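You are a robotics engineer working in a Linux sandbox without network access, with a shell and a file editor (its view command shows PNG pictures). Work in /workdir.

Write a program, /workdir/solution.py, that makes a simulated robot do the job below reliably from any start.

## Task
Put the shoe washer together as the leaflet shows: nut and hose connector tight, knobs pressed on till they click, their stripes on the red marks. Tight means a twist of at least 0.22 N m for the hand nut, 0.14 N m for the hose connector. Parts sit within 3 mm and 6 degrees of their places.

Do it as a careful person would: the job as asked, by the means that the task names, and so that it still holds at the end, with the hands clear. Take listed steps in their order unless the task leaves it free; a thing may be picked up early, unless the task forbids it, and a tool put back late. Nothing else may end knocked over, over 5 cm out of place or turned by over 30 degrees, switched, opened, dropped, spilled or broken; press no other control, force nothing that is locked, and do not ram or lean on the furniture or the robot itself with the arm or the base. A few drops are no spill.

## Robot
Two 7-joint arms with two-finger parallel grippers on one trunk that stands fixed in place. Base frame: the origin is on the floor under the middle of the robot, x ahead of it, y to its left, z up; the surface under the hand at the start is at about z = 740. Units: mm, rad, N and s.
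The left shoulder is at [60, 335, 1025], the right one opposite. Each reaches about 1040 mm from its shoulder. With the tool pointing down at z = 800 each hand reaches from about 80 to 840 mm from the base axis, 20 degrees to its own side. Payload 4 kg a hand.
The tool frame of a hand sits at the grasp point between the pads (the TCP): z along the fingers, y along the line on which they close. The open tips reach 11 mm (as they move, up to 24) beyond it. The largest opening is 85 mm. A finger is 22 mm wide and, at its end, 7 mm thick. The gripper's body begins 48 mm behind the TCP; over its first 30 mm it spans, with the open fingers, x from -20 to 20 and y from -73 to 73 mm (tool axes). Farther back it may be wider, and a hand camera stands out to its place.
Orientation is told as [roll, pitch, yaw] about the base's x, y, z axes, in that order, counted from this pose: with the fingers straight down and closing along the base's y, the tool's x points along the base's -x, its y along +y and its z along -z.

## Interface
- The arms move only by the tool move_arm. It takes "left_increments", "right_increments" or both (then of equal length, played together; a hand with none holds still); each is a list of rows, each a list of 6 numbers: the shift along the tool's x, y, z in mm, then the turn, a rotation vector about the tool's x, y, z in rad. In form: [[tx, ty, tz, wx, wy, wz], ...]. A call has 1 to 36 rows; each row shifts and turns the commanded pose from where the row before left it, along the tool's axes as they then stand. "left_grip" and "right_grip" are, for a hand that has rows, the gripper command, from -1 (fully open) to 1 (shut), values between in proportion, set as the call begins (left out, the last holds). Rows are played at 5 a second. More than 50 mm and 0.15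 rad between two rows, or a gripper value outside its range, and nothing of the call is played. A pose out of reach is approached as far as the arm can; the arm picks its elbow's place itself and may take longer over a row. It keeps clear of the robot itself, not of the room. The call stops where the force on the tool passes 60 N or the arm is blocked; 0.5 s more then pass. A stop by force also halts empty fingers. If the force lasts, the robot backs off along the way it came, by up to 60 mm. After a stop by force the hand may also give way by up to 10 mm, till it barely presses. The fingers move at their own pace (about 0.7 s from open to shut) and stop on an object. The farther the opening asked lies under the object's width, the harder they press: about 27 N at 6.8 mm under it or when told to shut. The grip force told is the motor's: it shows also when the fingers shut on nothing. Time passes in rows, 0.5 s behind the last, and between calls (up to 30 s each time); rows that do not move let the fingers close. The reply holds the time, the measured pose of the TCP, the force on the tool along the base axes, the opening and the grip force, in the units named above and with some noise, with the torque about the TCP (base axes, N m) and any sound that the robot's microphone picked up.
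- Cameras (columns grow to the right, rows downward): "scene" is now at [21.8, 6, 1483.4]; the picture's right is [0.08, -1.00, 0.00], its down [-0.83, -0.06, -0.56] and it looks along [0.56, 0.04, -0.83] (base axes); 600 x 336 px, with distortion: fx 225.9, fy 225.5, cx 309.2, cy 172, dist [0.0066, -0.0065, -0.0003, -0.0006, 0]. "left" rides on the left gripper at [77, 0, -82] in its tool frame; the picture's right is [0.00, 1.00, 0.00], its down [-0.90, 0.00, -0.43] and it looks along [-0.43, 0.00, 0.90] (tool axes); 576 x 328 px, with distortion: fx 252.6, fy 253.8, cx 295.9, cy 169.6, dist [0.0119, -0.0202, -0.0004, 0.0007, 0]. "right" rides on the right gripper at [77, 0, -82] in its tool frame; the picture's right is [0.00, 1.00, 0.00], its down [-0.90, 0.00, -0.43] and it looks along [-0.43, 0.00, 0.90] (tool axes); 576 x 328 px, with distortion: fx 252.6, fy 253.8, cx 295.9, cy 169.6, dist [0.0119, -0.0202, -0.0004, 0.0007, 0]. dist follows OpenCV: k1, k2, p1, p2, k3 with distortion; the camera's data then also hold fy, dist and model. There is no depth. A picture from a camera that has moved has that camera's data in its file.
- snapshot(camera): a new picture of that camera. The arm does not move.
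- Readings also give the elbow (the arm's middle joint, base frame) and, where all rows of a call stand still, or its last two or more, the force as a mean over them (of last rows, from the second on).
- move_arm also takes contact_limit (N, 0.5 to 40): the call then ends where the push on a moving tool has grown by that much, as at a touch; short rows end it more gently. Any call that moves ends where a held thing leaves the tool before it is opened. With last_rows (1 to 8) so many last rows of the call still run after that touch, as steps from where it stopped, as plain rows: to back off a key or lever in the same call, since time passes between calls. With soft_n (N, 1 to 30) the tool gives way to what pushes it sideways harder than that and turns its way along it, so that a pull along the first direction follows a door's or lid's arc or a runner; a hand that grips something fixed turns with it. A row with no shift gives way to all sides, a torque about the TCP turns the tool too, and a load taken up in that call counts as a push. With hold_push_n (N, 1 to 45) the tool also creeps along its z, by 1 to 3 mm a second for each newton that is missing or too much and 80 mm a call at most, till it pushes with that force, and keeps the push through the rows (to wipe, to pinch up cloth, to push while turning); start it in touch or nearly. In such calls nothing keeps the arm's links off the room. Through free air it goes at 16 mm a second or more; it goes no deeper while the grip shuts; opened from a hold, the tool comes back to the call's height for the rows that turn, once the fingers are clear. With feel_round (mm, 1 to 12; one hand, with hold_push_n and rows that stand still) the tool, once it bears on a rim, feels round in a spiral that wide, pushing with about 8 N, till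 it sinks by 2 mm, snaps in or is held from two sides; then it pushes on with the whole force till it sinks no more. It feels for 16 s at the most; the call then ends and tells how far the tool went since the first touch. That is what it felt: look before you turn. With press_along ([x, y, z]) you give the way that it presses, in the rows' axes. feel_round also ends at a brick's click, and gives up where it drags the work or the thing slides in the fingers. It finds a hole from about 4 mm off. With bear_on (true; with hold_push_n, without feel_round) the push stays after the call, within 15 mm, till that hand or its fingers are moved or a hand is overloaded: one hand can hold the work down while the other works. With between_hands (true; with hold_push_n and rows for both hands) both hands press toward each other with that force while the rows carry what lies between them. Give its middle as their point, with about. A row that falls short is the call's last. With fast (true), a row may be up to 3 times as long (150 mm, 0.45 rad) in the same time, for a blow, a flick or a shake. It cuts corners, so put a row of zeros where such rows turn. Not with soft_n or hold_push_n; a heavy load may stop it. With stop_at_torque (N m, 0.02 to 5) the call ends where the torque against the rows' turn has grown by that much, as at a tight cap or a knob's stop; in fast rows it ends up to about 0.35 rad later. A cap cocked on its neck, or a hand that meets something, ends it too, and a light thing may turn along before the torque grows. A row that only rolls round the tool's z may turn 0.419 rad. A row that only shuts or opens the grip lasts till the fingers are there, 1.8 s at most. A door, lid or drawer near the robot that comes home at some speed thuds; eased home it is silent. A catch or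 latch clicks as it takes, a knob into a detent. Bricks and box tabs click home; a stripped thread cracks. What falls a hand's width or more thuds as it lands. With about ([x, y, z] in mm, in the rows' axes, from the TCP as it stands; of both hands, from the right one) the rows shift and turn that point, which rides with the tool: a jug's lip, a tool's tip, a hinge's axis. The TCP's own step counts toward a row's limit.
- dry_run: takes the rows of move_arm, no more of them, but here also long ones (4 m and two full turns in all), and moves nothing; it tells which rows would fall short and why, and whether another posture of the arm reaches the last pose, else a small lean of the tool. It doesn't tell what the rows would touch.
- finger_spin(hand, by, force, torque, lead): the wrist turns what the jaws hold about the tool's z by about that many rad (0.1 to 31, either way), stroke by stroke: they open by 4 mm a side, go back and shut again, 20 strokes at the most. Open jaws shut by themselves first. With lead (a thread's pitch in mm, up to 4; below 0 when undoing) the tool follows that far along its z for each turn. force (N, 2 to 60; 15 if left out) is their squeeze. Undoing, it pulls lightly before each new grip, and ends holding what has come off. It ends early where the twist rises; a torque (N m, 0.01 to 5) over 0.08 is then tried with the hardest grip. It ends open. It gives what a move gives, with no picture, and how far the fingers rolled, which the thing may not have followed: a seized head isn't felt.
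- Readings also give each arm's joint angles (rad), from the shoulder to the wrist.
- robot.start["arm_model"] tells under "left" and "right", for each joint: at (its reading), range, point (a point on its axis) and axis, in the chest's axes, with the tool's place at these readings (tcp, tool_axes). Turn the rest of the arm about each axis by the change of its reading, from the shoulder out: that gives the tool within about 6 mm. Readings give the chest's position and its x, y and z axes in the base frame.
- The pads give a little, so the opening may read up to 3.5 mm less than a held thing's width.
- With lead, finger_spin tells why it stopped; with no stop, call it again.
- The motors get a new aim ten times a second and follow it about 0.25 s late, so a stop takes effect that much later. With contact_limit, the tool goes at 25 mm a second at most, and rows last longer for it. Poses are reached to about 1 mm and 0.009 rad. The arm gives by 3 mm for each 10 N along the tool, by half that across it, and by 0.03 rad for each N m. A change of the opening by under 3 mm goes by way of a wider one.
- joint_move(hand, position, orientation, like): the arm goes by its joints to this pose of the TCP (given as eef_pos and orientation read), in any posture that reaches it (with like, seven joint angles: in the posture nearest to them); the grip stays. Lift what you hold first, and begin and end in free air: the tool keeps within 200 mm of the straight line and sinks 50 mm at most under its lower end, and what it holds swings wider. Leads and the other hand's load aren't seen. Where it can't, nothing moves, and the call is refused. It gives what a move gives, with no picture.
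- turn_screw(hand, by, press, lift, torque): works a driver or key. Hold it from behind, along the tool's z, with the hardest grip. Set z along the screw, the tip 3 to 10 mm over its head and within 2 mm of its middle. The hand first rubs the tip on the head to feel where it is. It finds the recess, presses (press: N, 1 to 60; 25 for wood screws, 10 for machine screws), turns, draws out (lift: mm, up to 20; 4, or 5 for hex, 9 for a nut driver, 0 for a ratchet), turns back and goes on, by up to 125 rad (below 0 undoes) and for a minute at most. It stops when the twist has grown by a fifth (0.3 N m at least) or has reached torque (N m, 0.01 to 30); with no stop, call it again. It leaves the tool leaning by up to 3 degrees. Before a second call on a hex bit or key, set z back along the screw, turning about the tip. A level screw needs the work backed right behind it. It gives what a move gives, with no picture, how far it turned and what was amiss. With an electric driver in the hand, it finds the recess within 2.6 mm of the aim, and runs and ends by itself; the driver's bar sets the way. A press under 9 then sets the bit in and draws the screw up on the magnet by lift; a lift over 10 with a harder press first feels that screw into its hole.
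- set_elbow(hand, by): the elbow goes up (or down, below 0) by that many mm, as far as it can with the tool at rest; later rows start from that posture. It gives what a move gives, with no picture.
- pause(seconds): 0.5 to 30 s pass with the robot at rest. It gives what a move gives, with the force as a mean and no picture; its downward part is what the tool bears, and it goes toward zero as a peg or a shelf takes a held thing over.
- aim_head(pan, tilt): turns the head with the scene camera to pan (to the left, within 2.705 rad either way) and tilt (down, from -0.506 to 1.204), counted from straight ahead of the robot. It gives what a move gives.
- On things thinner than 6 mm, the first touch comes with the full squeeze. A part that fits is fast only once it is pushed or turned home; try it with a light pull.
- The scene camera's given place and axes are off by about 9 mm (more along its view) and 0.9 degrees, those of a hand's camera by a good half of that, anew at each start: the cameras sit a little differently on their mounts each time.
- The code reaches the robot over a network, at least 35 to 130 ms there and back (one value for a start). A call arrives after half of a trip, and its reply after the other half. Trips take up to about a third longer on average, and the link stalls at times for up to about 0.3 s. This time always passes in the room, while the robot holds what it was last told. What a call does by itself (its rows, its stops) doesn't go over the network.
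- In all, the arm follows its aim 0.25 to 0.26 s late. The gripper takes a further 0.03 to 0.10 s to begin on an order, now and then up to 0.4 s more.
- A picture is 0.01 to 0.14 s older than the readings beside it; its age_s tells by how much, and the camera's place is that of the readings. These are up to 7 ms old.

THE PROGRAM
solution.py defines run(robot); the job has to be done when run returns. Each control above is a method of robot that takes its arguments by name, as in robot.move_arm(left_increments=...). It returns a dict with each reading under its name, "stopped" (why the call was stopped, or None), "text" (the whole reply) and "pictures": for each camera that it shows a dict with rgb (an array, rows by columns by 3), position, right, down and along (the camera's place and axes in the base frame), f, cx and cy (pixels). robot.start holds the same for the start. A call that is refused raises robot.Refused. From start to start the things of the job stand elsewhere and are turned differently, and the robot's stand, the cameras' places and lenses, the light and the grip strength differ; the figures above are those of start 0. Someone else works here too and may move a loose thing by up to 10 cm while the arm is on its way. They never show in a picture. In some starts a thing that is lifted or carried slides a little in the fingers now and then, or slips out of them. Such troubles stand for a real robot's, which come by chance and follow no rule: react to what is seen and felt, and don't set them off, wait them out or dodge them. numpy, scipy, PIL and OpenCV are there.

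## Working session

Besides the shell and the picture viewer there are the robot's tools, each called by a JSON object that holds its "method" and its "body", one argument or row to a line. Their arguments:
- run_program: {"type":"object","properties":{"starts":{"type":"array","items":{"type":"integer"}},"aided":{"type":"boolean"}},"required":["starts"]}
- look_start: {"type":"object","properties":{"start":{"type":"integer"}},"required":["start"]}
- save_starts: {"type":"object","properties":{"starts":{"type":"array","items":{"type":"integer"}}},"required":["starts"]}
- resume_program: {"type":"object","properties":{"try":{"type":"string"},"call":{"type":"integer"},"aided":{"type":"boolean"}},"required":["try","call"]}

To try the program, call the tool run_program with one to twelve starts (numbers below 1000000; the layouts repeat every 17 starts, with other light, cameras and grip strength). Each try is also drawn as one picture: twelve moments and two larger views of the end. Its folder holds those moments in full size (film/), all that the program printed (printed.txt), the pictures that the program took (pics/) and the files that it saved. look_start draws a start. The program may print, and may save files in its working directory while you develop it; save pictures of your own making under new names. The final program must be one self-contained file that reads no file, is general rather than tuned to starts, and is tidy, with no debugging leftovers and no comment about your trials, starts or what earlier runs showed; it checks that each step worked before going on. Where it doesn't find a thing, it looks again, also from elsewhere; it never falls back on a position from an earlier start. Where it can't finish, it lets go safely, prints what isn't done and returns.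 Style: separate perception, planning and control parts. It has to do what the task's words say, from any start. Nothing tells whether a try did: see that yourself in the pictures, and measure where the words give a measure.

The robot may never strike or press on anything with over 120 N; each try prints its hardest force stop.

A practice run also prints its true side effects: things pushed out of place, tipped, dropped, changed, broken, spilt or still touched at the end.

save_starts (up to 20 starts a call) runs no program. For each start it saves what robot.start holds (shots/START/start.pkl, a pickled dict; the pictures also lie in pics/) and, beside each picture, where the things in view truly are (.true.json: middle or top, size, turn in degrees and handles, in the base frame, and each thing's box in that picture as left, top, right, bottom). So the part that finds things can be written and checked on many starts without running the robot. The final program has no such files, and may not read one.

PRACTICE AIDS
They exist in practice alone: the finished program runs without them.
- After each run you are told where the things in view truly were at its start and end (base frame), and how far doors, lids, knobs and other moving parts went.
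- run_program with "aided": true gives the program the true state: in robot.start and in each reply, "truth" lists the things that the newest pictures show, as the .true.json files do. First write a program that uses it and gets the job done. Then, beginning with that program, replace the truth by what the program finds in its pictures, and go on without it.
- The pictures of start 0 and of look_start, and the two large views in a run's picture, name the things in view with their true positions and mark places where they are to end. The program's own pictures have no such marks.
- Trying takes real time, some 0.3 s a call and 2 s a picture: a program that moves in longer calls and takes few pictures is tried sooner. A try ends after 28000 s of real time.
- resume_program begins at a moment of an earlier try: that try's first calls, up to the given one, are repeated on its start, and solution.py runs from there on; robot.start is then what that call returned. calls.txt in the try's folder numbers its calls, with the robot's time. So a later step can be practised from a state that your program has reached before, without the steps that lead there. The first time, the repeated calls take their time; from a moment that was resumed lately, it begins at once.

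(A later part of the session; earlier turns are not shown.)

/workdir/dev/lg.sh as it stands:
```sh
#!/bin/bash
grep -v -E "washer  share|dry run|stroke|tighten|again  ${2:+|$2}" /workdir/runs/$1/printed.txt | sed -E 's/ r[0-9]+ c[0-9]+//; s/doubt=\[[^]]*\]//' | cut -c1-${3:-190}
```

```bash
cd /workdir; cat src/80_job.py
```

```text
# ======================================================================================
# Control: the job
# ======================================================================================

class Unfinished(Exception):
    """The job can't go on."""


class Job:
    SURVEY_FLOOR = 285.0    # nothing on the table is as high as this
    PERCH_FLOOR = 345.0     # from here a move by the joints can't sink to anything

    def __init__(self, robot):
        self.hands = [Hand(robot, side) for side in SIDES]
        self.first_views = [hand.view(robot.start["pictures"][hand.side]) for hand in self.hands]
        for view in self.first_views:
            view.camera.balance([view])
        self.scene = Scene(locate_washer(self.first_views))
        self.planner = Planner(self.scene, [hand.arm for hand in self.hands])
        self.pending = None     # the site at which a part may have been left unchecked

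    # ---- moving about

    def room(self, hand, opening=None, loaded=True):
        obstacles = self.planner.obstacles(hand.arm)
        return Room(hand.arm, obstacles, max(hand.opening, opening or 0), hand.load if loaded else None)

    def drive(self, hand, pose, opening=None, onward=()):
        """Takes a hand to a pose, if there is a way and the arm can also go `onward` from there."""
        hand.lift_elbow()
        for way in itertools.islice(self.room(hand, opening).routes(hand.aim, pose), 4):
            if hand.can_follow([*way, *onward]):
                with suppress(OutOfReach):
                    hand.follow(way, still=1, opening=opening)
                    hand.lift_elbow()
                    return True
                break
        note("no way", pose, side=hand.side, q=hand.joints)  #DEBUG
        return False

    def unwind(self, hand):
        """Brings an arm that has swung round its shoulder back to its usual posture, high above the table."""
        note("UNWIND", hand.pose, side=hand.side, q=hand.joints)  #DEBUG
        for perch in hand.arm.perches(hand.aim):
            lift = self.PERCH_FLOOR - self.room(hand).heights(perch)[0]
            if self.drive(hand, raised(perch, lift)) and hand.take_posture():
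                note("unwound", hand.pose, q=hand.joints)  #DEBUG
                return

    def travel(self, hand, pose, opening=None, onward=()):
        """Like `drive`, but with the other hand out of the way and the arm's posture looked after."""
        for other in self.hands:
            if other is not hand and pose is not hand.arm.rest:
                self.park(other)
        if hand.winding > 1.5:
            self.unwind(hand)
        arrived = self.drive(hand, pose, opening, onward)
        if hand.winding > 1.5 and (len(onward) or not arrived) or hand.joints[1] < 0.1 and not arrived:
            self.unwind(hand)
            arrived = self.drive(hand, pose, opening, onward)
        return arrived

    def park(self, hand):
        if gap(hand.aim, hand.arm.rest)[0] > 20 and not self.travel(hand, hand.arm.rest):
            raise Setback(f"the {hand.side} hand found no way to its rest")

    # ---- looking

    def look_at(self, target, distance, hands=None, **wishes):
        """A view of a point, by the first of the hands that can take one; None if none can."""
        def remoteness(hand):
            return norm(hand.aim[:2, 3] - target[:2]) - 300 * np.sign(target[1]) * hand.arm.sign

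        for hand in hands or sorted(self.hands, key=remoteness):
            for pose in viewpoints(self.room(hand, FULL_OPENING), target, distance, hand.aim, **wishes)[:9:2]:
                may_open = hand.load is None and hand.aim[2, 3] > TABLE_HEIGHT + 280
                if self.travel(hand, pose, FULL_OPENING if may_open else None):
                    view = hand.look()
                    keep(self, hand, "at")  #DEBUG
                    return view
        return None

    def look_round(self, target, distance, count=2, **wishes):
        """Views of a point from several directions."""
        views = []
        for _ in range(count):
            view = self.look_at(target, distance, earlier=[view.eye for view in views], **wishes)
            views += [view] if view else []
        return views

    def study_washer(self, hand):
        """Views of the tub from three sides, by which a camera is calibrated and the washer measured."""
        for _ in range(3):
            target = self.scene.washer[:3, 3] + 150 * UP
            views = [self.look_at(target, 290, [hand], roll=roll, wish=tilted(0.4, side), floor=self.SURVEY_FLOOR)
                     for roll, side in ((1.7, 4.2), (0, 2.1), (-1.7, 0))]
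            views = [view for view in views if view]
            fit = calibrate(views, locate_rails(views, self.scene.washer)) if len(views) > 1 else None
            note("calibrated", fit and fit.pose, share=fit and fit.share)  #DEBUG
            if fit and fit.share > 0.8:
                self.scene.washer = fit.pose
                return views
            hand.camera.mount = np.eye(4)
            wide = self.look_round(np.array([480, 0, TABLE_HEIGHT]), 520, hands=[hand], floor=self.SURVEY_FLOOR)
            self.scene.washer = locate_washer([*wide, *self.first_views])
        raise Unfinished("the washer wasn't found")

    def survey(self, hand, offset=(0, 0), roll=None):
        """Views of a hand's side of the table."""
        middle = self.scene.washer[:3, 3] + (*offset, 0)
        across = (215, 430, 640) if hand.side == "left" else (-50, -270, -480)
        spots = [(x, y) for number, y in enumerate(across) for x in (230, 30, -160)[::(-1) ** number]]
        views = [self.look_at(middle + (x, y, 0), 450, [hand], roll=roll, floor=self.SURVEY_FLOOR) for x, y in spots]
        return [view for view in views if view]

    def get_bearings(self):
        for hand in self.hands:
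            hand.ease_wrist()
            self.park(hand)
        tub_views, views = [], []
        for hand in self.hands:
            tub_views += self.study_washer(hand)
            own = self.survey(hand)
            hand.camera.balance(own)
            views += own
        self.scene.orient(views, tub_views)
        self.scene.seek_missing(views)
        self.scene.plain = [part for part in self.scene.loose if self.scene.stands_free(part)]
        self.search(views=views)

    def search_rounds(self, place):
        """Batches of views: round a place, into and behind the washer, then twice over the whole table."""
        middle = self.scene.washer[:3, 3]
        if place is not None:
            yield self.look_round(np.r_[place[:2], TABLE_HEIGHT + 40], 400, 3)
        yield [*self.look_round(middle + 60 * UP, 400),
               *(view for y in (-110, 130) for view in self.look_round(middle + (330, y, 0), 420, 1))]
        for offset, roll in (((50, 40), 1.6), ((-40, -50), -1.6)):
            for hand in self.hands:
                yield self.survey(hand, offset, roll)

    def search(self, place=None, views=()):
        """Looks for the missing parts, from more and more places."""
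        rounds, views = self.search_rounds(place), [*views]
        while self.scene.missing():
            note("SEARCH", None, missing=[kind.name for kind in self.scene.missing()], place=place)  #DEBUG
            fresh = next(rounds, None)
            if fresh is None:
                return
            views += fresh
            self.scene.forget_gone(fresh)
            self.scene.seek_missing(views)

    def inspect(self, part):
        """Takes a close look at a part, from all round if it has tumbled, and seeks it if it isn't there."""
        place, views = part.middle, self.look_round(part.middle, 290 if part.kind.is_long else 240)
        if views:
            self.scene.reassess(part, views)
        if part in self.scene.loose and part.kind.tumbles and not part.is_upright:
            aslant = [self.look_at(part.middle, 240, wish=tilted(0.7, side)) for side in deg([60, 180, 300])]
            views = [*filter(None, aslant), *views]
            self.scene.reassess(part, views)
        if part not in self.scene.loose:
            self.scene.seek_missing(views)
            self.search(place, views)

    # ---- picking up

    def choose(self, seats):
        """The plans for the next part of a step."""
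        kind = seats[0].kind
        for _ in range(2):
            if len(self.scene.parts(kind)) < len(seats):
                self.search()
            for _ in range(2 * len(seats)):
                unsure = [part for part in self.scene.parts(kind) if not part.views and part not in self.scene.plain]
                if unsure:
                    self.inspect(unsure[0])
            if self.scene.parts(kind):
                break
        else:
            raise Unfinished(f"no {kind.name} was found")
        plans = self.planner.direct_plans(seats) or self.planner.relay_plans(seats)
        if not plans:
            self.planner.refused.clear()
            for part in self.scene.parts(kind):
                self.inspect(part)
            raise Setback(f"no {kind.name} can be gripped")
        return plans

    def approach(self, plans):
        """Takes a hand over the first of the plans that its arm really reaches."""
        untried = (plan for plan in plans if not self.planner.is_refused(plan.arm, plan.tool))
        for plan in itertools.islice(untried, 8):
            hand = next(hand for hand in self.hands if hand.arm is plan.arm)
            self.planner.refused.append(plan)
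            if self.travel(hand, plan.hover, plan.opening, [plan.tool]):
                return hand, self.planner.refused.pop()
        raise Setback("no way leads to the part")

    def pick_up(self, seats):
        """Grips a part for one of the seats; gives the hand and the seat."""
        hand, plan = self.approach(self.choose(seats))
        part = plan.part
        for _ in range(3):
            note("plan " + part.kind.name, plan.tool, side=hand.side, cost=plan.cost, slant=np.degrees(slant(plan.tool)), opening=plan.opening, seat=plan.seat.pose[:3, 3], way=plan.seat.way)  #DEBUG
            view, seen_from = hand.look(), hand.pose
            keep(self, hand, "hover")  #DEBUG
            if not self.scene.confirm(part, view):
                self.inspect(part)
                raise Setback(f"the {part.kind.name} wasn't where it had been")
            for gone in self.scene.forget_gone([view], but=part):
                self.search(gone.middle, [view])
            hand, plan = self.approach(self.planner.plans([part], [plan.seat], [hand.arm], plan.tool))
            if gap(seen_from, hand.pose)[0] < 40 and not self.scene.missing():
                break
        self.planner.refused.append(plan)   # till the part is in its seat, so that a grasp that fails isn't repeated
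        self.grasp(hand, plan)
        return hand, plan.seat

    def grasp(self, hand, plan):
        part = plan.part
        hand.settle(lifted(plan.tool, [30])[0], within=0.8)
        blocked = hand.go(plan.tool, 12, still=1, contact_limit=5) and gap(hand.pose, plan.tool)[0] > 3
        if not blocked:
            error = step_between(plan.tool, hand.pose) * (1, 0, 1, 0, 1, 0)
            hand.grip(0)
        note("grip", None, blocked=blocked, opening=hand.opening, width=plan.width, F=hand.force, M=hand.torque, off=step_between(plan.tool, hand.pose) * (1, 1, 1, 57, 57, 57))  #DEBUG
        if blocked or abs(hand.opening - plan.width) > 4.5:
            hand.grip(plan.opening)
            hand.go(plan.hover, 20)
            self.inspect(part)
            raise Setback(f"the fingers missed the {part.kind.name}")
        hand.load = Part(part.kind, inverse(plan.tool @ nudge(error)) @ part.pose)
        self.scene.loose.remove(part)

    # ---- putting in

    def carry(self, hand, seats, margin):
        """Brings the held part over one of the seats, measures both, and gives the way in."""
        for _ in range(3):
            placings = self.planner.placings(hand.arm, hand.load, hand.opening, seats, hand.aim)
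            for placing in placings[:12:1 + len(placings) // 8]:
                site = Site(hand, self.scene.washer, placing)
                if self.travel(hand, site.tool(placing.seat.entry + ABOVE_MOUTH), onward=[site.tool(placing.drop)]):
                    break
            else:
                return None
            view, held = hand.look(), Part(hand.load.kind, hand.pose @ hand.load.pose)
            keep(self, hand, "held")  #DEBUG
            seen = fit_held(view, held, hand.pose, self.scene.bodies(), margin)
            note("held " + held.kind.name, None, slip=step_between(np.eye(4), inverse(hand.pose) @ seen @ inverse(hand.load.pose)) * (1, 1, 1, 57, 57, 57), slant=np.degrees(slant(hand.pose)), drop=placing.drop, w=hand.opening, q=hand.joints)  #DEBUG
            hand.load.pose = inverse(hand.pose) @ seen
            if placing.seat.way != "rest":
                self.scene.track_washer(view, [Part(held.kind, seen)])
            site = Site(hand, self.scene.washer, placing)
            cost, site.drop = (result[0] for result in place_costs(
                hand.arm, self.planner.obstacles(hand.arm), placing.seat, site.tool(0)[None], hand.opening, 1))
            if np.isfinite(cost) and gap(held.pose, seen)[1] < 0.06:
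                return site
        return None

    def put_in(self, hand, seats):
        """Puts the held part in one of the seats; False if it is still in the hand."""
        for margin in (0.35, 0.08):     # at first the grasp is trusted, then rather the picture
            site = self.carry(hand, seats, margin)
            if site is None:
                return False
            self.pending = None if site.seat.way in ("screw", "rest") else site
            if FITTINGS[site.seat.way](site):
                self.finish(hand, site)
                return True
            hand.go(site.tool(site.seat.entry + ABOVE_MOUTH), 12)
            self.pending = None
        return False

    def finish(self, hand, site):
        """Tightens a part that is on a thread, lets go of it, draws back and checks that it stayed."""
        seat = site.seat
        if seat.way == "rest":
            self.scene.loose.append(Part(seat.kind, site.home))
        elif seat.way != "screw" or screw_home(site, self.room(hand, hand.opening + RELEASE, loaded=False)):
            self.pending = site
        else:
            self.scene.loose.append(Part(seat.kind, raised(site.home, seat.travel / 2)))
            raise Setback(f"the {seat.kind.name} didn't draw tight")
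        hand.let_go()
        hand.rise(max(HOVER, seat.entry + 50 - site.height), still=1)
        if self.pending and not self.accept_pending():
            raise Setback(f"the {seat.kind.name} isn't in its place")

    def accept_pending(self):
        """Counts the pending site's seat as filled if its part is seen in it; a knob is first turned to its mark."""
        site = self.pending
        seat, hand = site.seat, site.hand
        self.scene.filled[seat] = inverse(self.scene.washer) @ turned(site.home, heading(site.offset))
        error = self.check_seat(seat, hand)
        for _ in range(3 if seat.way == "click" else 0):
            if in_place(error) and abs(error[5]) > deg(2):
                self.twist_knob(site, -error[5])
                error = self.check_seat(seat, hand)
        if not in_place(error):
            del self.scene.filled[seat]
        self.pending = None
        return in_place(error)

    def check_seat(self, seat, hand):
        """How far a part is off its seat; if one view says that it is off, more are taken."""
        views, likeness = [hand.look()], 0.3 if seat.way == "rail" else 0.15
        keep(self, hand, "seated")  #DEBUG
        self.scene.track_washer(views[0])
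        error = self.scene.seat_error(seat, views, likeness)
        if not in_place(error):
            top = apply(self.scene.washer @ self.scene.filled[seat], (0, 0, seat.kind.height))
            error = self.scene.seat_error(seat, [*views, *self.look_round(top, 260, hands=[hand])], likeness)
        return error

    def twist_knob(self, site, angle):
        """Turns a knob that is on its shaft."""
        hand = site.hand
        if not self.travel(hand, site.tool(40), site.width + 14):
            raise Setback("no way leads to the knob")
        hand.go(site.tool(0), 12, still=1, contact_limit=5)
        hand.grip(0)
        site.offset = site.offset @ turn(z=angle)
        hand.go(site.tool(0), still=2, touching=True)
        hand.let_go()
        hand.rise(HOVER, still=1)

    def put_down(self, hand):
        """Stands or lays the held part on the table, or failing that lets go of it as low as the hand can get."""
        held = Part(hand.load.kind, hand.pose @ hand.load.pose)
        places = (self.planner.resting_places(hand.arm, held, tilt) for tilt in (STANDING, LYING, INVERTED))
        if not any(self.put_in(hand, seats) for seats in places):
            hand.go(raised(hand.aim, -self.room(hand).heights(hand.aim)[0]), 12, contact_limit=3)
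            hand.let_go()

    # ---- the whole

    def fill_one(self, seats):
        hand, seat = self.pick_up(seats)
        gripped, goal = hand.aim, inverse(self.scene.washer) @ hand.pose @ hand.load.pose
        if hand.rise(8, contact_limit=10):
            hand.go(gripped, touching=True)
            if seat.way == "screw" and norm((goal - seat.pose)[:2, 3]) < 4:
                self.finish(hand, Site(hand, self.scene.washer, Placing(0, seat, turned(seat.pose, heading(goal)), 0)))
                return
            hand.let_go()
            raise Setback(f"the {seat.kind.name} is held fast")
        hand.rise(62)
        if not self.put_in(hand, [seat]) and not (len(seats) > 1 and self.put_in(hand, seats)):
            raise Setback(f"the {seat.kind.name} didn't go in")
        self.planner.refused.clear()

    def free(self, hand):
        """Lifts a hand clear of whatever it is at; unless it carries a part, it lets go first."""
        if hand.load is None and hand.width < hand.opening - 2:
            hand.let_go()
        if self.room(hand).clearance(hand.aim) < 10:
            hand.rise(60, contact_limit=12)

    def recover(self):
        """Frees the hands, lifts them clear and finds what has gone astray."""
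        for hand in self.hands:
            if gap(hand.aim, hand.arm.rest)[0] > 20:
                self.free(hand)
                place = hand.pose[:3, 3]
                if hand.load is not None:
                    self.put_down(hand)
                if self.pending:
                    self.accept_pending()
                self.search(place)

    def fill(self, step):
        """Fills the seats of one of the leaflet's steps."""
        tries, upset = 14 + 4 * len(step), False
        tries = 7 + 3 * len(step)  #DEBUG
        while upset or self.scene.vacant(step):
            if tries == 0: note("SKIP STEP"); self.recover(); self.scene.filled.update({seat: seat.pose for seat in self.scene.vacant(step)}); SKIPPED.append(step); return  #DEBUG
            if tries == 0:
                raise Unfinished(f"the {step[0].kind.name} couldn't be fitted")
            tries -= 1
            try:
                if upset:
                    self.recover()
                    upset = False
                else:
                    self.fill_one(self.scene.vacant(step))
            except Setback as setback:
                print(f"Trying again: {setback}.")
                upset = True

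    def check_all(self):
        """Looks the washer over, and takes the parts that are no longer in place off the list."""
        views = self.look_round(apply(self.scene.washer, (60, 0, TUB_TOP)), 330, 3)
        for view in views:
            self.scene.track_washer(view)
        for seat in [seat for seat in self.scene.filled if seat.way != "slide"]:
            if self.scene.seat_error(seat, views) is None:
                del self.scene.filled[seat]

    def assemble(self):
        self.get_bearings()
        for _ in range(2):
            for step in self.scene.steps:
                self.fill(step)
            self.check_all()
            if SKIPPED: return  #DEBUG
            if not self.scene.vacant():
                break

    def withdraw(self):
        """Ends with empty hands, clear of everything."""
        for hand in self.hands:
            for _ in range(3):
                try:
                    if hand.load is not None:
                        self.put_down(hand)
                    self.free(hand)
                    self.park(hand)
                    break
                except Setback as setback:
                    print(f"Withdrawing: {setback}.")


def in_place(error):
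    return error is not None and norm(error[:2]) < 2.7 and abs(error[2]) < 4


def run(robot):
    job = Job(robot)
    try:
        job.assemble()
    except (Unfinished, Setback, robot.Refused) as reason:
        print(f"Stopping: {reason}.")
    job.withdraw()
    vacant = ", ".join(seat.kind.name for seat in job.scene.vacant())
    print(f"Not fitted: {vacant}." if vacant else "The shoe washer is together.")
```

```bash
cd /workdir; tail -22 runs/023_start220/calls.txt | cut -c1-260; ls runs/023_start220/pics | tail -8; cat runs/023_start220/pics/$(ls runs/023_start220/pics | grep json | tail -1); cat dev/jl.py; cat dev/debug.py
```

```text
931 1792.8 s move_arm
932 1795.2 s move_arm
933 1796.2 s move_arm
934 1797.0 s move_arm
935 1798.0 s move_arm
936 1799.0 s move_arm
937 1800.0 s move_arm
938 1802.0 s move_arm
939 1802.0 s snapshot
940 1802.4 s dry_run
941 1807.8 s move_arm
942 1807.9 s dry_run
943 1812.7 s move_arm
944 1812.8 s snapshot
945 1813.0 s dry_run
946 1816.4 s move_arm
947 1816.5 s snapshot
948 1816.8 s dry_run
949 1821.1 s move_arm
950 1821.2 s snapshot
951 1825.4 s dry_run
952 1831.6 s move_arm
919_left.json
919_left.png
925_left.json
925_left.png
931_right.json
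931_right.png
942_right.json
942_right.png
{"position": [742.6, -44.2, 1138.2], "right": [0.2271, -0.9738, -0.0049], "down": [-0.9736, -0.227, -0.023], "along": [0.0213, 0.01, -0.9998], "f": 252.6, "cx": 295.9, "cy": 169.6, "fy": 253.8, "dist": [0.0119, -0.0202, -0.0004, 0.0007, 0], "model": "radial", "age_s": 0.017}from ds import *
def rdir(run,start=None): return glob.glob(f'/workdir/runs/{int(run):03d}_start{"*" if start is None else start}')[0]
class Log:
    def __init__(s,run,start=None):
        s.d=rdir(run,start); s.log=pickle.load(open(s.d+'/log.pkl','rb'))
        s.fs=[f for f in sorted(glob.glob(s.d+'/pics/*.json'),key=lambda f:int(f.split('/')[-1].split('_')[0])) if '/000_' not in f and 'true' not in f]
        s.fs=s.fs[len(s.fs)-len(s.log):] if len(s.fs)>len(s.log) else s.fs
    def view(s,p,cam=None):
        """p counts from 1, as in the notes"""
        e=s.log[p-1]; f=s.fs[p-1]; pic=json.load(open(f)); pic['rgb']=cv2.imread(f[:-4]+'png')[:,:,::-1].copy()
        v=View(pic,cam or Camera(*e['camera']),e['pose'],[Body(finger_solids(round(e['opening'])),e['pose'])]); v.name=f"{p}{e['side'][0]} {e['tag']}"; v.side=e['side']; v.tool=e['pose']; return v
    def views(s,ps,at=None):
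        """with the cameras as they were at picture `at`"""
        cams={}
        for e in s.log[:at or max(ps)]: cams[e['side']]=Camera(*e['camera'])
        return [s.view(p,cams[s.log[p-1]['side']]) for p in ps]
    def scene(s,p):
        e=s.log[p-1]; sc=Scene(e['washer'])
        if e['table'] is not None:
            sc.table=Body(TABLE,e['table']); sc.furniture=[Body(k,q) for k,q in zip((WALL,SHEET,STAND,RACK,RACK),e['furniture'])]
        sc.loose=[Part(KINDS[k],q) for k,q in e['loose']]
        for k,q in e['fitted']:
            loc=inverse(e['washer'])@q
            seat=min((t for t in sc.vacant() if t.kind is KINDS[k]),key=lambda t:norm((t.pose-loc)[:3,3])); sc.filled[seat]=loc
        return sc
    def load(s,p):
        e=s.log[p-1]; return e['load'] and Part(KINDS[e['load'][0]],e['pose']@e['load'][1])
    def show(s,ps,s_=1,cols=3,gain=1.3,draw=True,box='all'):
        ims=[]
        for p in ps:
            sc=s.scene(p); b=[Body(WASHER,sc.washer),*sc.loose,*sc.fitted(),*([s.load(p)] if s.load(p) else [])] if draw else []
            ims.append(overlay(s.view(p),b,box,s_,gain))
        grid(ims,cols)
import pickle as _pickle, time as _time
CLOCK=[0.0,0,0,None]; CAP=[3000]; VIEWLOG=[]; SKIPPED=[]; _T0=_time.time()
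def _f(v):
    if isinstance(v,(float,np.floating)): return f'{v:.2f}'
    if isinstance(v,np.ndarray) or isinstance(v,(list,tuple)): return '['+' '.join(_f(x) for x in v)+']'
    return str(v)
def note(tag,pose=None,**kw):
    p='' if pose is None else f'@{np.round(pose[:3,3],1).tolist()} yaw {np.degrees(heading(pose)):.1f} lean {np.degrees(lean(pose)):.0f}'
    print(f't{CLOCK[0]:.0f} r{_time.time()-_T0:.0f} c{CLOCK[1]} p{CLOCK[2]}',tag,p,' '.join(f'{k}={_f(v)}' for k,v in kw.items()),flush=True)
def keep(job,hand,tag):
    s=job.scene; CLOCK[2]+=1
    VIEWLOG.append(dict(tag=tag,side=hand.side,pose=hand.pose,opening=hand.opening,camera=(hand.camera.mount,hand.camera.cast,hand.camera.level),washer=s.washer,
        table=s.table and s.table.pose,furniture=[b.pose for b in s.furniture],loose=[(p.kind.name,p.pose) for p in s.loose],fitted=[(p.kind.name,p.pose) for p in s.fitted()],
        load=hand.load and (hand.load.kind.name,hand.load.pose),call=CLOCK[1],joints=hand.joints))
    _pickle.dump(VIEWLOG,open('log.pkl','wb'))
```

```bash
cd /workdir; cat src/70_hand.py src/75_fitting.py
```

```text
# ======================================================================================
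# Control: a hand
# ======================================================================================

class Setback(Exception):
    """Something didn't go as planned; the step is to be tried anew."""


class OutOfReach(Setback):
    """The arm fell short of a pose."""


class Hand:
    """Moves one hand and keeps its readings."""

    def __init__(self, robot, side):
        self.robot, self.side, self.arm = robot, side, Arm(side, robot.start)
        self.camera, self.heard = Camera(), ""
        self.load, self.width = None, FULL_OPENING      # the held part, in the tool's frame, and the opening asked for
        self._read(robot.start)
        self.aim = self.pose

    def _read(self, reply):
        def reading(name):
            return np.array(reply[f"{self.side}_{name}"], float)

        self.orientation, self.joints, self.elbow = reading("orientation"), reading("joint angles"), reading("elbow")
        self.pose = frame(reading("eef_pos"), Rotation.from_euler("xyz", self.orientation).as_matrix()) @ downward()
        self.force = reading("mean force" if f"{self.side}_mean force" in reply else "ft_force")
        self.torque, self.opening = reading("wrist_torque"), float(reading("opening"))
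        self.heard += str(reply.get("heard") or "")
        CLOCK[0] = float(reply["time"]); CLOCK[1] += 1  #DEBUG
        CLOCK[3] = self.joints  #DEBUG
        if CLOCK[0] > CAP[0]: CAP[0] = 1e9; raise Unfinished("time cap")  #DEBUG
        if reply.get("heard"): note("HEARD", None, what=reply["heard"])  #DEBUG

    @property
    def winding(self):
        """How far the first joint has swung away from the hand's bearing."""
        return abs(self.joints[0] - self.arm.posture(self.pose)[0])

    def _rows(self, poses):
        return [step_between(before, after).tolist() for before, after in zip([self.aim, *poses], poses)]

    def can_follow(self, poses):
        """Asks the robot whether the arm, as it stands, gets along a way."""
        stride = int(np.ceil(len(poses) / 36))
        try:
            reply = self.robot.dry_run(**{f"{self.side}_increments": self._rows(poses[::-1][::stride][::-1])})
        except self.robot.Refused as refusal:  #NAME
            note("dry run refused", None, why=refusal)  #DEBUG
            return False
        CLOCK[1] += 1  #DEBUG
        if "fall short" in reply["text"]: note("dry run", poses[-1], text=reply["text"][:400].replace("\n", " "))  #DEBUG
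        return "fall short" not in reply["text"]

    def follow(self, poses, still=0, opening=None, touching=False, **limits):
        """Goes through poses, a row each; True if a limit on force or torque ended it early."""
        poses = [*poses]
        poses += [poses[-1] if poses else self.aim] * still
        if opening is not None and opening != self.width:
            self.width = opening
            limits[f"{self.side}_grip"] = float(np.clip(1 - 2 * opening / FULL_OPENING, -1, 1))
        for first in range(0, len(poses), 36):
            chunk = poses[first:first + 36]
            reply = self.robot.move_arm(**{f"{self.side}_increments": self._rows(chunk)}, **limits)
            self._read(reply)
            stop, short = reply["stopped"] or "", any("out of reach" in name for name in reply)
            if stop and "asked" not in stop or short: note("STOP", self.pose, text=reply["text"][:300].replace("\n", " "))  #DEBUG
            self.aim = self.pose if stop or short else chunk[-1]
            if self.load is not None and ("left the tool" in stop or self.opening < 7):
                kind, self.load = self.load.kind, None
                raise Setback(f"the {kind.name} left the fingers")
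            if "asked" in stop or "left the tool" in stop:
                return True
            if short and gap(self.pose, chunk[-1])[0] > 4 and "force" not in stop:
                raise OutOfReach("a pose was out of reach")
            if stop:
                raise Setback(stop)
        if not touching and norm(self.force) < 3:
            self.aim = blend(self.aim, self.pose, 0.5)
        return False

    def go(self, pose, pace=30.0, **options):
        return self.follow(line(self.aim, pose, pace), **options)

    def settle(self, pose, point=(0, 0, 0), within=0.5):
        """Goes to a pose, and corrects till a point in the tool's frame is where it should be."""
        for _ in range(4):
            self.go(pose, 20, still=1)
            if norm((apply(self.pose, point) - apply(pose, point)) * (1, 1, 0.4)) < within:
                break

    def ease_wrist(self):
        """Turns the last joint half way back from its end, near which the tool's pose doesn't tell how it is wound."""
        self.go(self.aim @ turn(z=-self.arm.sign * self.joints[6] / 2))

    def lift_elbow(self):
        """Raises an elbow that has sunk, since the ways are planned for one that is up."""
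        sag = self.arm.joints(self.pose[:3, 3], self.pose[:3, 2])[1][2] - self.elbow[2]
        if sag > 50 and self.elbow[2] < self.arm.shoulder[2] + 220:
            with suppress(self.robot.Refused):
                self._read(self.robot.set_elbow(hand=self.side, by=float(sag)))
            note("ELBOW", None, sag=sag, now=self.elbow, q=self.joints)  #DEBUG

    def take_posture(self):
        """Brings the arm to its usual posture, with the tool ending where it is; False if it can't."""
        try:
            self._read(self.robot.joint_move(hand=self.side, position=self.pose[:3, 3].tolist(),
                                             orientation=self.orientation.tolist(), like=self.arm.posture(self.pose)))
        except self.robot.Refused as refusal:  #NAME
            note("joint move refused", None, why=refusal)  #DEBUG
            return False
        self.aim = self.pose
        return self.winding < 1

    def rise(self, height, **options):
        """Draws the fingers off whatever is between them."""
        return self.go(lifted(self.aim, [height])[0], 20, **options)

    def grip(self, opening):
        self.follow([], still=1, opening=opening, touching=True)

    def let_go(self):
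        self.load = None
        self.grip(min(round(self.opening) + RELEASE, FULL_OPENING))
        self.aim = self.pose

    def view(self, picture):
        return View(picture, self.camera, self.pose, [Body(finger_solids(round(self.opening)), self.pose)])

    def look(self):
        CLOCK[1] += 1  #DEBUG
        return self.view(self.robot.snapshot(camera=self.side)["pictures"][self.side])
# ======================================================================================
# Control: putting a held part in
# ======================================================================================

LINE_UP = 6.0   # a part is lined up this far above its place, which allows for its having slid in the fingers
# Shifts and turns to try in turn when a part meets the rim of its place.
NUDGES = [nudge((x, y, 0, 0, 0, angle)) for x, y, angle in (
    (0, 0, 0), (0.9, 0, 0.05), (-0.9, 0, -0.05), (0, 0.9, -0.05), (0, -0.9, 0.05),
    (1.4, 1.4, 0), (-1.4, -1.4, 0), (-1.4, 1.4, 0), (1.4, -1.4, 0))]


class Site:
    """A held part's way into its seat.  Heights are those of the part above the seat."""

    def __init__(self, hand, washer, placing):
        self.hand, self.seat, self.drop = hand, placing.seat, placing.drop
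        self.home, self.hold, self.width = washer @ placing.goal, hand.load.pose, hand.opening
        self.offset = np.eye(4)

    def tool(self, height, offset=None):
        return raised(self.home @ (self.offset if offset is None else offset), height) @ inverse(self.hold)

    @property
    def height(self):
        return (self.hand.pose @ self.hold - self.home)[2, 3]

    @property
    def push(self):
        """The force on the part's underside, in the seat's axes; across a long part the torque tells it best."""
        lever = self.hand.pose[:3, :3] @ self.hold[:3, 3] / 1000
        return (self.hand.force + 2 * np.cross(self.hand.torque, lever) / (lever @ lever)) / 3 @ self.home[:3, :3]

    def give_way(self, rate):
        """Shifts the way in to the side that the hand is pushed to, by `rate` mm for each N."""
        self.offset = shift(*self.hand.force * (rate, rate, 0) @ self.home[:3, :3]) @ self.offset

    def line_up(self, height, offset):
        """Holds the part at a height over the seat; from lower down it is first drawn straight up."""
        self.offset = offset
        if self.height < height - 3:
            self.hand.go(raised(self.hand.aim, height - self.height), 20)
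        self.hand.settle(self.tool(height), self.hold[:3, 3])

    def lower(self, height, force):
        """Lowers the part to a height or till it pushes with a force; True for the latter."""
        touched = self.hand.go(self.tool(height), 12, still=2, touching=True, contact_limit=force)
        note("lower", None, to=height, at=self.height, touched=touched, F=self.hand.force, M=self.hand.torque, off=step_between(self.home, self.hand.pose @ self.hold) * (1, 1, 1, 57, 57, 57))  #DEBUG
        return touched

    def meet(self, height):
        """Lowers the part till it bears lightly on something; True if that is below a height."""
        return any(self.lower(-8, 3) and self.height < height for _ in range(2))


def slide_on(site):
    """Threads a part on the spindle and takes it down as far as the hand can go."""
    square = SPINDLE_TOP - site.seat.pose[2, 3]
    turns = [turn(z=angle) for angle in (0.25, -0.25, 0.5, -0.5, 0.78)] if site.seat.kind.symmetry else []
    for offset in (*NUDGES[:5], *turns, *NUDGES[5:]):
        site.line_up(site.seat.entry + LINE_UP, offset)
        for _ in range(4):
            if not site.lower(site.drop - 1, 6) or site.height < site.drop + 3:
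                return True
            if site.height > square - 6:
                break
            site.give_way(0.15)
        else:
            return site.height < MOST_DROP
    return False


def set_in_holder(site):
    """Lowers a part into a holder till it stands."""
    for offset in NUDGES:
        site.line_up(site.seat.entry + LINE_UP, offset)
        if site.meet(site.seat.entry - 4):
            return True
    return False


def set_on_table(site):
    site.line_up(15, np.eye(4))
    site.lower(-10, 3)
    return True


def press_on(site):
    """Presses a knob on its shaft till it clicks, or else holds against a light pull."""
    hand = site.hand

    def clicked():
        return "snap" in hand.heard or "click" in hand.heard

    for offset in NUDGES:
        site.line_up(site.seat.entry + LINE_UP, offset @ turn(z=-heading(offset)))
        hand.heard = ""
        site.lower(-3, 9)
        if site.height > 7 and not clicked():
            continue
        for _ in range(3):
            if not clicked():
                site.lower(-10, 12)
        pressed = site.height
        hand.go(site.tool(pressed), touching=True)
        if clicked():
            return True
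        if hand.go(site.tool(pressed + 5), 3, touching=True, contact_limit=2.5) and site.height < pressed + 3:
            return True
    return False


def rail_offset(kind, out, along, skew, lead):
    """A plate shifted outward and along the wall, and turned off it about its leading edge."""
    edge = shift(-20 * lead, kind.solids[1].middle[1])
    return shift(-along * lead, out) @ edge @ turn(z=-skew * lead) @ inverse(edge)


def lay_against_rail(site, height, lead, more):
    """Swings a plate over a rail's lips, edge first, till it bears lightly on the slot's back and side.

    Gives how much farther out than expected the back was felt, or None if it wasn't.
    """
    hand, kind = site.hand, site.seat.kind
    way = ((-2, -2.5 - more, 0.21), (0.5, -2.5 - more, 0.21), (0.5, -0.5, 0.21), (0.5, 1.8 + more, 0.21),
           (0.5, 1.8 + more, 0.14), (1, 1.8 + more, 0.07), (1, 1.8 + more, 0), (2, 1.5 + more, 0))
    hand.follow([site.tool(height, rail_offset(kind, *step, lead)) for step in way], still=2, touching=True)
    out, felt = 2.0, False
    for _ in range(3):
        inward = -site.push[1]
        felt = felt or inward > 0.3
        note("laid", None, out=out, push=site.push, F=hand.force, M=hand.torque)  #DEBUG
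        if 0.5 < inward < 2.2:
            break
        out += 1.5 if inward < 1 else -1.0
        hand.go(site.tool(height, rail_offset(kind, out, 1.5 + more, 0, lead)), still=2, touching=True)
    site.offset = rail_offset(kind, out - 0.5, 1 + more, 0, lead)
    return out - 2 if felt else None


def held_by_lips(site):
    """Tries with a light pull toward the spindle whether a plate that is down in a rail is behind its lips."""
    hand, height = site.hand, site.height
    hand.go(site.tool(height + 3), still=1, touching=True)
    held = hand.go(site.tool(height + 3, shift(y=-5.5) @ site.offset), 0.7, touching=True, contact_limit=2)
    note("pull", None, held=held, F=hand.force @ site.home[:3, :3], off=step_between(site.home, hand.pose @ site.hold)[:3], start=site.offset[:2, 3])  #DEBUG
    hand.go(site.tool(height), still=1, touching=True)
    return held


def slot_in(site):
    """Slides a plate into its rail.

    The slot has next to no play, but its back and sides stand higher than its lips.  So the plate is
    brought over the lips, laid against back and side, and only then lowered.
    """
    gate = RAIL_TOP - 2.3 - RAIL_FOOT
    for lead, more in ((1, 0), (-1, 1.5), (1, 1.5), (-1, 0.8)):
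        site.line_up(gate + 10, rail_offset(site.seat.kind, -4 - more, -2.5 - more, 0.21, lead))
        if site.lower(gate, 3):
            gate = site.height + 3 if more else gate    # on the lips already: it has slid in the fingers
            continue
        farther = lay_against_rail(site, gate, lead, more)
        if farther is None:     # it has tipped in the fingers
            return False
        if site.lower(gate - 11, 5):
            continue
        site.offset = shift(y=farther / 2)
        if site.lower(gate - 35, 6) or site.push[1] < -3.3:
            continue
        for _ in range(4):
            site.offset = site.offset @ turn(z=0.1 * site.hand.torque[2])
            if not site.lower(-3, 7) or site.height < 7:
                return (site.height < 3 or site.meet(7)) and held_by_lips(site)
            site.give_way(0.12)
    return False


class Thread:
    """Turns a part on a thread, stroke by stroke, about the upright through it."""

    def __init__(self, site, room):
        self.site, self.hand = site, site.hand
        self.height, self.angle = max(site.height - 0.5, 0), 0.0
        self.low, self.high = (self._free_angle(room, way) for way in (-1, 1))

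    def tool(self, angle, height):
        return self.site.tool(height, self.site.offset @ turn(z=angle))

    def _free_angle(self, room, way):
        """How far the hand can turn one way, with the part both up and down."""
        angles = way * np.arange(0.1, 2.5, 0.1)
        poses = np.array([[self.tool(angle, height) for height in (self.height, 0)] for angle in angles])
        rolls = room.arm.roll(poses[:, 0])
        free = (room.arm.strain(poses).max(1) < 0.9) & (room.clearance(poses).min(1) > 1)
        free &= abs(np.diff(rolls, prepend=room.arm.roll(self.tool(0, 0)))) < 1
        count = int(np.cumprod(free).sum())
        while count > 4 and not self.hand.can_follow(poses[:count, 0]):
            count = count * 2 // 3
        return angles[max(count, 4) - 1]

    def _turn_to(self, end, pace, lead, **options):
        """Turns by `pace` a row and sinks by `lead` a turn; True if a limit stopped it."""
        def height(angle):
            return max(0, self.height + lead * (angle - self.angle) / (2 * np.pi))

        angles = np.linspace(self.angle, end, int(abs(end - self.angle) / pace) + 2)[1:]
        stopped = self.hand.follow([self.tool(angle, height(angle)) for angle in angles], touching=True, **options)
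        if stopped:
            middle = (self.angle + end) / 2
            end = middle + heading(self.hand.pose @ inverse(self.tool(middle, 0)))
        self.height, self.angle = height(end), end
        return stopped

    def twist(self):
        """The twist with which the part resists being turned home, in N m."""
        arm = (self.hand.pose - self.site.home)[:3, 3] / 1000
        return (self.hand.torque + np.cross(arm, self.hand.force))[2]

    def stroke(self):
        """Turns to the end of the hand's range; True if the part began to resist."""
        return self._turn_to(self.low, 0.14, self.site.seat.lead, stop_at_torque=0.1)

    def regrip(self):
        """Lets go, turns back by whole facets of the part, and grips again."""
        facet = 2 * np.pi / self.site.seat.kind.facets
        self.site.give_way(0.1)
        self.hand.let_go()
        self._turn_to(self.angle + max((self.high - self.angle) // facet, 1) * facet, 0.3, 0, still=1, fast=True)
        self.hand.aim = self.hand.pose
        self.hand.go(self.tool(self.angle, self.height))
        self.hand.grip(0)

    def tighten(self):
        """Turns on by small steps; True once the twist that is wanted is reached."""
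        seat, twist = self.site.seat, 0.0
        while self.angle > self.low - 0.05:
            self._turn_to(self.angle - (0.1 if twist < 0.5 * seat.twist else 0.05), 0.14, seat.lead, still=1)
            twist = self.twist()
            note("tighten", None, angle=self.angle, z=self.site.height, twist=twist, F=self.hand.force)  #DEBUG
            if seat.twist < twist < seat.twist + 0.08:
                self.hand.follow([], still=1, touching=True)
                twist = (twist + self.twist()) / 2
                note("again", None, twist=twist)  #DEBUG
            if twist > seat.twist:
                return True
            if twist < 0.06:
                break
        return False


def screw_home(site, room):
    """Turns a part that is on its thread till it is tight; True if it got so."""
    hand = site.hand
    thread, hand.load = Thread(site, room), None
    left = 2 * np.pi * (2 + 1.5 * site.seat.travel / site.seat.lead)
    note("thread", None, low=thread.low, high=thread.high, height=thread.height)  #DEBUG
    while left > 0 and hand.opening > site.width - 6:
        start = thread.angle
        resisted = thread.stroke()
        note("stroke", None, resisted=resisted, angle=thread.angle, height=thread.height, z=site.height, F=hand.force, M=hand.torque, w=hand.opening)  #DEBUG
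        if resisted and thread.tighten():
            return True
        left -= max(start - thread.angle, 0.5)
        if thread.angle < thread.low + 0.3:
            thread.regrip()
    return False


def set_on_thread(site):
    """Lowers a part over its stud till it bears on the thread."""
    for offset in NUDGES:
        site.line_up(site.seat.entry + LINE_UP, offset)
        if site.meet(site.seat.entry - 2.5):
            return True
    return False


FITTINGS = {"slide": slide_on, "screw": set_on_thread, "rail": slot_in, "click": press_on, "set": set_in_holder,
            "rest": set_on_table}
```

```bash
cd /workdir; dev/lg.sh 023_start222 "laid" 200 | awk '/plan knob/{c++} c>=1' | grep -v "seated wall\|seated lint" | head -75; for s in 216 217 218 219 220 221 222 223; do echo $s snaps: $(grep -c "HEARD  what=snap" runs/023_start$s/printed.txt) other: $(grep HEARD runs/023_start$s/printed.txt | grep -v snap | sed 's/.*what=//' | tr '\n' ' '); done
```

```text
t1290 p92 plan knob @[537.3, 337.1, 766.7] yaw 76.8 lean 180 side=left cost=0.60 slant=0.00 opening=54.00 seat=[190.00 100.00 235.00] way=click
t1290 p93 confirm knob @[537.0, 337.2, 740.0] yaw -146.7 lean 0 share=0.58 overlap=0.92 views=1.00 moved=[0.21 -0.24 0.00 -0.00 0.00 1.43]
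t1298 p93 grip  blocked=False opening=32.30 width=32.00 F=[0.18 -0.23 -0.01] M=[-0.01 -0.02 -0.01] off=[-0.70 0.97 0.27 -0.40 -0.11 -0.43]
t1313 p94 held knob  slip=[0.07 -0.09 0.11 0.00 0.02 0.33] slant=0.17 drop=0.00 w=32.30 q=[0.21 0.76 -0.40 0.83 0.28 1.59 1.80]
t1320 p94 lower  to=-3 at=-2.59 touched=False F=[-0.53 -0.27 0.48] M=[-0.01 0.01 0.01] off=[-0.24 -0.55 -2.59 -0.22 -0.11 0.02]
t1322 p94 lower  to=-10 at=-2.79 touched=False F=[-0.74 -0.90 9.59] M=[0.12 0.13 0.01] off=[-0.19 -0.63 -2.79 -0.18 -0.23 0.02]
t1323 p94 lower  to=-10 at=-2.89 touched=False F=[-0.73 -0.87 9.62] M=[0.08 0.09 -0.03] off=[-0.19 -0.63 -2.89 -0.18 -0.23 0.02]
t1324 p94 lower  to=-10 at=-2.89 touched=False F=[-0.56 -1.31 9.73] M=[0.14 0.10 -0.02] off=[-0.19 -0.63 -2.89 -0.18 -0.23 0.02]
t1331 p94 lower  to=-3 at=-2.69 touched=False F=[-2.15 -1.35 0.90] M=[-0.01 0.02 0.00] off=[-0.34 -0.57 -2.69 -0.26 0.09 -0.04]
t1332 p94 lower  to=-10 at=-2.89 touched=False F=[-3.26 -0.80 10.46] M=[0.11 0.13 0.01] off=[-0.33 -0.59 -2.89 -0.10 -0.15 0.02]
t1333 p94 lower  to=-10 at=-2.89 touched=False F=[-3.17 -0.70 10.54] M=[0.11 0.13 0.05] off=[-0.33 -0.59 -2.89 -0.10 -0.15 0.02]
t1335 p94 lower  to=-10 at=-2.89 touched=False F=[-3.41 -0.95 10.44] M=[0.11 0.14 0.04] off=[-0.33 -0.59 -2.89 -0.10 -0.15 0.02]
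t1341 p94 lower  to=-3 at=-2.69 touched=False F=[-0.28 -0.38 -0.02] M=[0.05 -0.02 0.04] off=[-0.54 -0.75 -2.69 0.18 0.06 0.02]
t1343 p94 lower  to=-10 at=-3.09 touched=False F=[-0.66 1.09 9.38] M=[0.03 0.00 -0.04] off=[-0.34 -0.68 -3.09 0.14 -0.15 0.02]
t1344 p94 lower  to=-10 at=-3.09 touched=False F=[0.24 0.64 9.40] M=[0.01 0.05 -0.02] off=[-0.34 -0.68 -3.09 0.14 -0.15 0.02]
t1346 p94 lower  to=-10 at=-3.09 touched=False F=[0.32 0.70 9.17] M=[0.05 0.02 -0.04] off=[-0.34 -0.68 -3.09 0.14 -0.15 0.02]
t1353 p94 lower  to=-3 at=-2.89 touched=False F=[-1.20 -1.89 0.50] M=[-0.01 0.06 -0.02] off=[-0.42 -0.67 -2.89 -0.06 -0.19 -0.10]
t1354 p94 lower  to=-10 at=-3.09 touched=False F=[-0.72 -1.36 8.30] M=[0.08 0.09 -0.03] off=[-0.27 -0.77 -3.09 -0.06 -0.51 -0.10]
t1356 p94 lower  to=-10 at=-3.09 touched=False F=[-0.50 -1.60 8.44] M=[0.01 0.08 0.03] off=[-0.27 -0.77 -3.09 -0.06 -0.51 -0.10]
t1357 p94 lower  to=-10 at=-3.09 touched=False F=[-0.74 -1.73 8.83] M=[0.04 0.08 0.00] off=[-0.27 -0.77 -3.09 -0.06 -0.51 -0.10]
t1364 p94 lower  to=-3 at=-2.69 touched=False F=[-1.29 0.08 -0.01] M=[0.00 0.01 0.01] off=[-0.41 -1.02 -2.69 0.06 0.18 -0.10]
t1365 p94 lower  to=-10 at=-3.09 touched=False F=[-2.29 0.72 9.05] M=[0.07 0.08 -0.04] off=[-0.40 -1.11 -3.09 0.06 -0.07 0.02]
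t1366 p94 lower  to=-10 at=-3.09 touched=False F=[-2.31 0.96 9.30] M=[0.13 0.03 -0.01] off=[-0.40 -1.11 -3.09 0.06 -0.07 0.02]
t1368 p94 lower  to=-10 at=-3.09 touched=False F=[-2.26 1.02 9.16] M=[0.06 0.05 0.03] off=[-0.40 -1.11 -3.09 0.06 -0.07 0.02]
t1378 p94 lower  to=-3 at=5.41 touched=True F=[-0.30 0.10 0.60] M=[-0.02 0.01 0.01] off=[1.37 1.37 5.41 -0.02 -0.55 0.02]
t1379 p94 lower  to=-10 at=5.41 touched=True F=[0.30 0.20 0.70] M=[0.01 -0.02 0.01] off=[1.62 1.31 5.41 -0.10 -0.23 0.02]
t1380 p94 lower  to=-10 at=5.41 touched=True F=[0.30 -0.30 1.90] M=[0.05 0.01 0.01] off=[1.66 1.24 5.41 -0.22 -0.11 0.02]
t1382 p94 lower  to=-10 at=5.71 touched=True F=[0.10 0.20 0.40] M=[0.02 -0.02 -0.02] off=[1.39 0.76 5.71 0.22 0.18 0.02]
t1389 p94 lower  to=-3 at=-2.79 touched=False F=[0.48 -0.06 0.53] M=[-0.04 -0.01 -0.03] off=[-1.15 -0.50 -2.79 0.22 0.10 0.02]
t1391 p94 lower  to=-10 at=-3.09 touched=False F=[-1.31 1.31 9.33] M=[0.07 0.06 0.03] off=[-1.14 -0.53 -3.09 0.14 -0.15 0.02]
t1392 p94 lower  to=-10 at=-3.09 touched=False F=[-1.64 1.15 9.30] M=[0.04 0.06 -0.03] off=[-1.14 -0.53 -3.09 0.14 -0.15 0.02]
t1393 p94 lower  to=-10 at=-3.09 touched=False F=[-1.75 0.72 9.41] M=[0.03 0.05 0.01] off=[-1.14 -0.53 -3.09 0.14 -0.15 0.02]
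t1403 p94 lower  to=-3 at=-2.59 touched=False F=[3.25 -3.71 0.96] M=[-0.07 -0.06 -0.01] off=[-0.92 -0.48 -2.59 -0.38 -0.35 -0.10]
t1405 p94 lower  to=-10 at=-2.79 touched=False F=[0.15 -2.51 9.54] M=[0.06 0.10 0.01] off=[-0.89 -0.54 -2.79 -0.30 -0.43 -0.10]
t1406 p94 lower  to=-10 at=-2.79 touched=False F=[0.35 -2.33 9.72] M=[0.09 0.14 0.05] off=[-0.89 -0.54 -2.79 -0.30 -0.43 -0.10]
t1408 p94 lower  to=-10 at=-2.79 touched=False F=[-0.12 -2.41 9.55] M=[0.07 0.09 0.00] off=[-0.89 -0.54 -2.79 -0.30 -0.43 -0.10]
t1416 p94 lower  to=-3 at=4.61 touched=True F=[-1.20 0.00 0.90] M=[0.00 0.02 0.02] off=[0.89 -1.40 4.61 0.26 0.14 0.02]
t1417 p94 lower  to=-10 at=2.81 touched=True F=[-3.80 0.00 -0.20] M=[0.00 0.06 -0.03] off=[0.00 -1.32 2.81 0.34 0.54 -0.10]
t1419 p94 lower  to=-10 at=-3.09 touched=False F=[-7.90 1.65 9.07] M=[0.11 0.17 0.01] off=[0.07 -1.24 -3.09 0.06 -0.23 -0.04]
t1420 p94 lower  to=-10 at=-3.09 touched=False F=[-7.93 1.61 8.96] M=[0.09 0.20 -0.01] off=[0.07 -1.24 -3.09 0.06 -0.23 -0.04]
t1425 p95 held knob  slip=[0.86 -0.23 -5.03 0.39 0.47 -1.28] slant=0.29 drop=0.00 w=32.30 q=[0.20 0.76 -0.41 0.83 0.28 1.58 1.80]
Trying again: the knob didn't go in.
t1429 p95 SEARCH  missing=[knob] place=[618.80 122.40 1028.20]
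t1429 p95 SEARCH  missing=[knob] place=[618.80 122.40 1028.20]
t1454 p97 SEARCH  missing=[knob] place=[618.80 122.40 1028.20]
t1481 p106 found knob @[615.4, 138.3, 989.0] yaw -2.0 lean 90 m=[0.83 1.39 0.54]
t1492 p108 reassess knob @[614.6, 131.7, 979.6] yaw 73.9 lean 0 share=0.74 overlap=0.86 moved=[11.53 1.64]
t1499 p108 plan knob @[610.5, 132.8, 1008.2] yaw -16.1 lean 166 side=left cost=1.25 slant=14.00 opening=54.00 seat=[190.00 100.00 235.00] way=click
t1499 p109 confirm knob @[614.8, 131.6, 978.9] yaw 73.1 lean 0 share=0.52 overlap=0.86 views=1.00 moved=[0.03 -0.24 -0.64 -0.00 0.00 -0.73]
t1506 p111 reassess knob @[614.8, 132.8, 981.1] yaw 74.0 lean 0 share=0.75 overlap=0.85 moved=[1.91 0.00]
Trying again: the knob wasn't where it had been.
t1510 p111 plan knob @[610.7, 134.0, 1009.7] yaw -16.0 lean 166 side=left cost=1.17 slant=14.00 opening=54.00 seat=[190.00 100.00 235.00] way=click
t1510 p112 confirm knob @[614.9, 132.2, 979.6] yaw 73.4 lean 0 share=0.49 overlap=0.85 views=1.00 moved=[-0.57 -0.30 -1.50 -0.00 0.00 -0.62]
t1517 p114 reassess knob @[614.7, 132.6, 980.9] yaw 68.9 lean 0 share=0.74 overlap=0.86 moved=[0.31 0.09]
Trying again: the knob wasn't where it had been.
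t1522 p114 plan knob @[610.7, 134.2, 1009.5] yaw -21.1 lean 166 side=left cost=1.18 slant=14.00 opening=54.00 seat=[190.00 100.00 235.00] way=click
t1522 p115 confirm knob @[614.9, 132.7, 980.9] yaw 69.5 lean 0 share=0.60 overlap=0.83 views=1.00 moved=[0.13 -0.18 0.04 -0.00 0.00 0.57]
t1530 p115 grip  blocked=False opening=33.80 width=32.00 F=[-0.45 0.56 1.35] M=[-0.03 0.00 -0.04] off=[-0.25 -0.47 -0.99 0.11 0.21 0.00]
t1537 p116 held knob  slip=[0.10 -0.13 0.17 -0.25 0.04 1.01] slant=14.04 drop=0.00 w=33.50 q=[0.00 0.71 -0.52 0.99 0.11 1.40 1.11]
t1544 p116 lower  to=-3 at=12.05 touched=True F=[0.30 0.40 1.10] M=[0.00 0.01 -0.01] off=[0.43 -0.36 12.05 -0.04 -0.28 -0.24]
t1550 p116 lower  to=-3 at=6.16 touched=True F=[-0.60 1.10 1.50] M=[0.00 0.02 0.02] off=[1.93 1.69 6.16 -0.16 0.16 -0.24]
t1552 p116 lower  to=-10 at=5.16 touched=True F=[-0.80 -1.10 0.20] M=[0.02 0.00 -0.01] off=[1.58 0.72 5.16 -0.16 -0.22 -0.20]
t1553 p116 lower  to=-10 at=4.84 touched=True F=[-1.90 0.40 2.70] M=[-0.02 0.07 -0.02] off=[1.64 0.66 4.84 0.13 -0.11 0.23]
t1554 p116 lower  to=-10 at=4.85 touched=True F=[-2.80 -0.20 2.90] M=[0.02 0.06 -0.02] off=[1.69 0.67 4.85 -0.05 -0.00 0.20]
t1560 p116 lower  to=-3 at=4.76 touched=True F=[0.40 1.20 1.20] M=[-0.01 0.00 0.00] off=[1.09 1.23 4.75 -0.03 -0.78 -0.06]
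t1562 p116 lower  to=-10 at=4.45 touched=True F=[-0.70 0.40 1.10] M=[0.02 -0.01 0.01] off=[1.03 1.03 4.45 -0.03 -0.67 0.08]
t1563 p116 lower  to=-10 at=3.57 touched=True F=[-0.20 -0.20 0.30] M=[-0.01 0.00 -0.01] off=[0.62 0.43 3.57 -0.27 -0.28 0.21]
t1565 p116 HEARD  what=snap
t1565 p116 lower  to=-10 at=-0.87 touched=True F=[0.10 -1.10 -1.70] M=[0.05 -0.14 -0.01] off=[0.15 -0.02 -0.87 0.19 -0.50 -0.24]
t1569 p117 seated knob  share=0.71 overlap=0.94 views=1.00 error=[0.45 -0.27 -0.99 0.40]
t1581 p117 plan knob @[544.3, -197.0, 769.1] yaw 96.1 lean 153 side=right cost=1.40 slant=27.00 opening=54.00 seat=[190.00 36.00 235.00] way=click
t1581 p118 confirm knob @[543.6, -189.7, 740.0] yaw 93.5 lean 0 share=0.71 overlap=0.84 views=1.00 moved=[-0.68 -0.06 0.00 -0.00 -0.00 -2.65]
t1588 p118 grip  blocked=False opening=31.90 width=32.00 F=[-0.04 -0.20 0.07] M=[0.00 -0.01 -0.02] off=[-0.13 0.34 -0.53 0.01 -0.30 -0.02]
t1602 p119 held knob  slip=[0.18 0.29 -0.22 -0.20 -0.00 0.36] slant=27.39 drop=0.00 w=31.90 q=[0.92 0.64 0.35 1.13 0.08 1.00 -0.65]
t1606 p119 lower  to=-3 at=0.92 touched=False F=[0.49 -1.69 5.10] M=[-0.04 -0.06 -0.05] off=[1.00 -0.30 0.92 0.09 -0.16 -0.29]
216 snaps: 2 other:
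217 snaps: 2 other:
218 snaps: 2 other:
219 snaps: 2 other:
220 snaps: 2 other: thud
221 snaps: 2 other: thud
222 snaps: 2 other:
223 snaps: 2 other:
```

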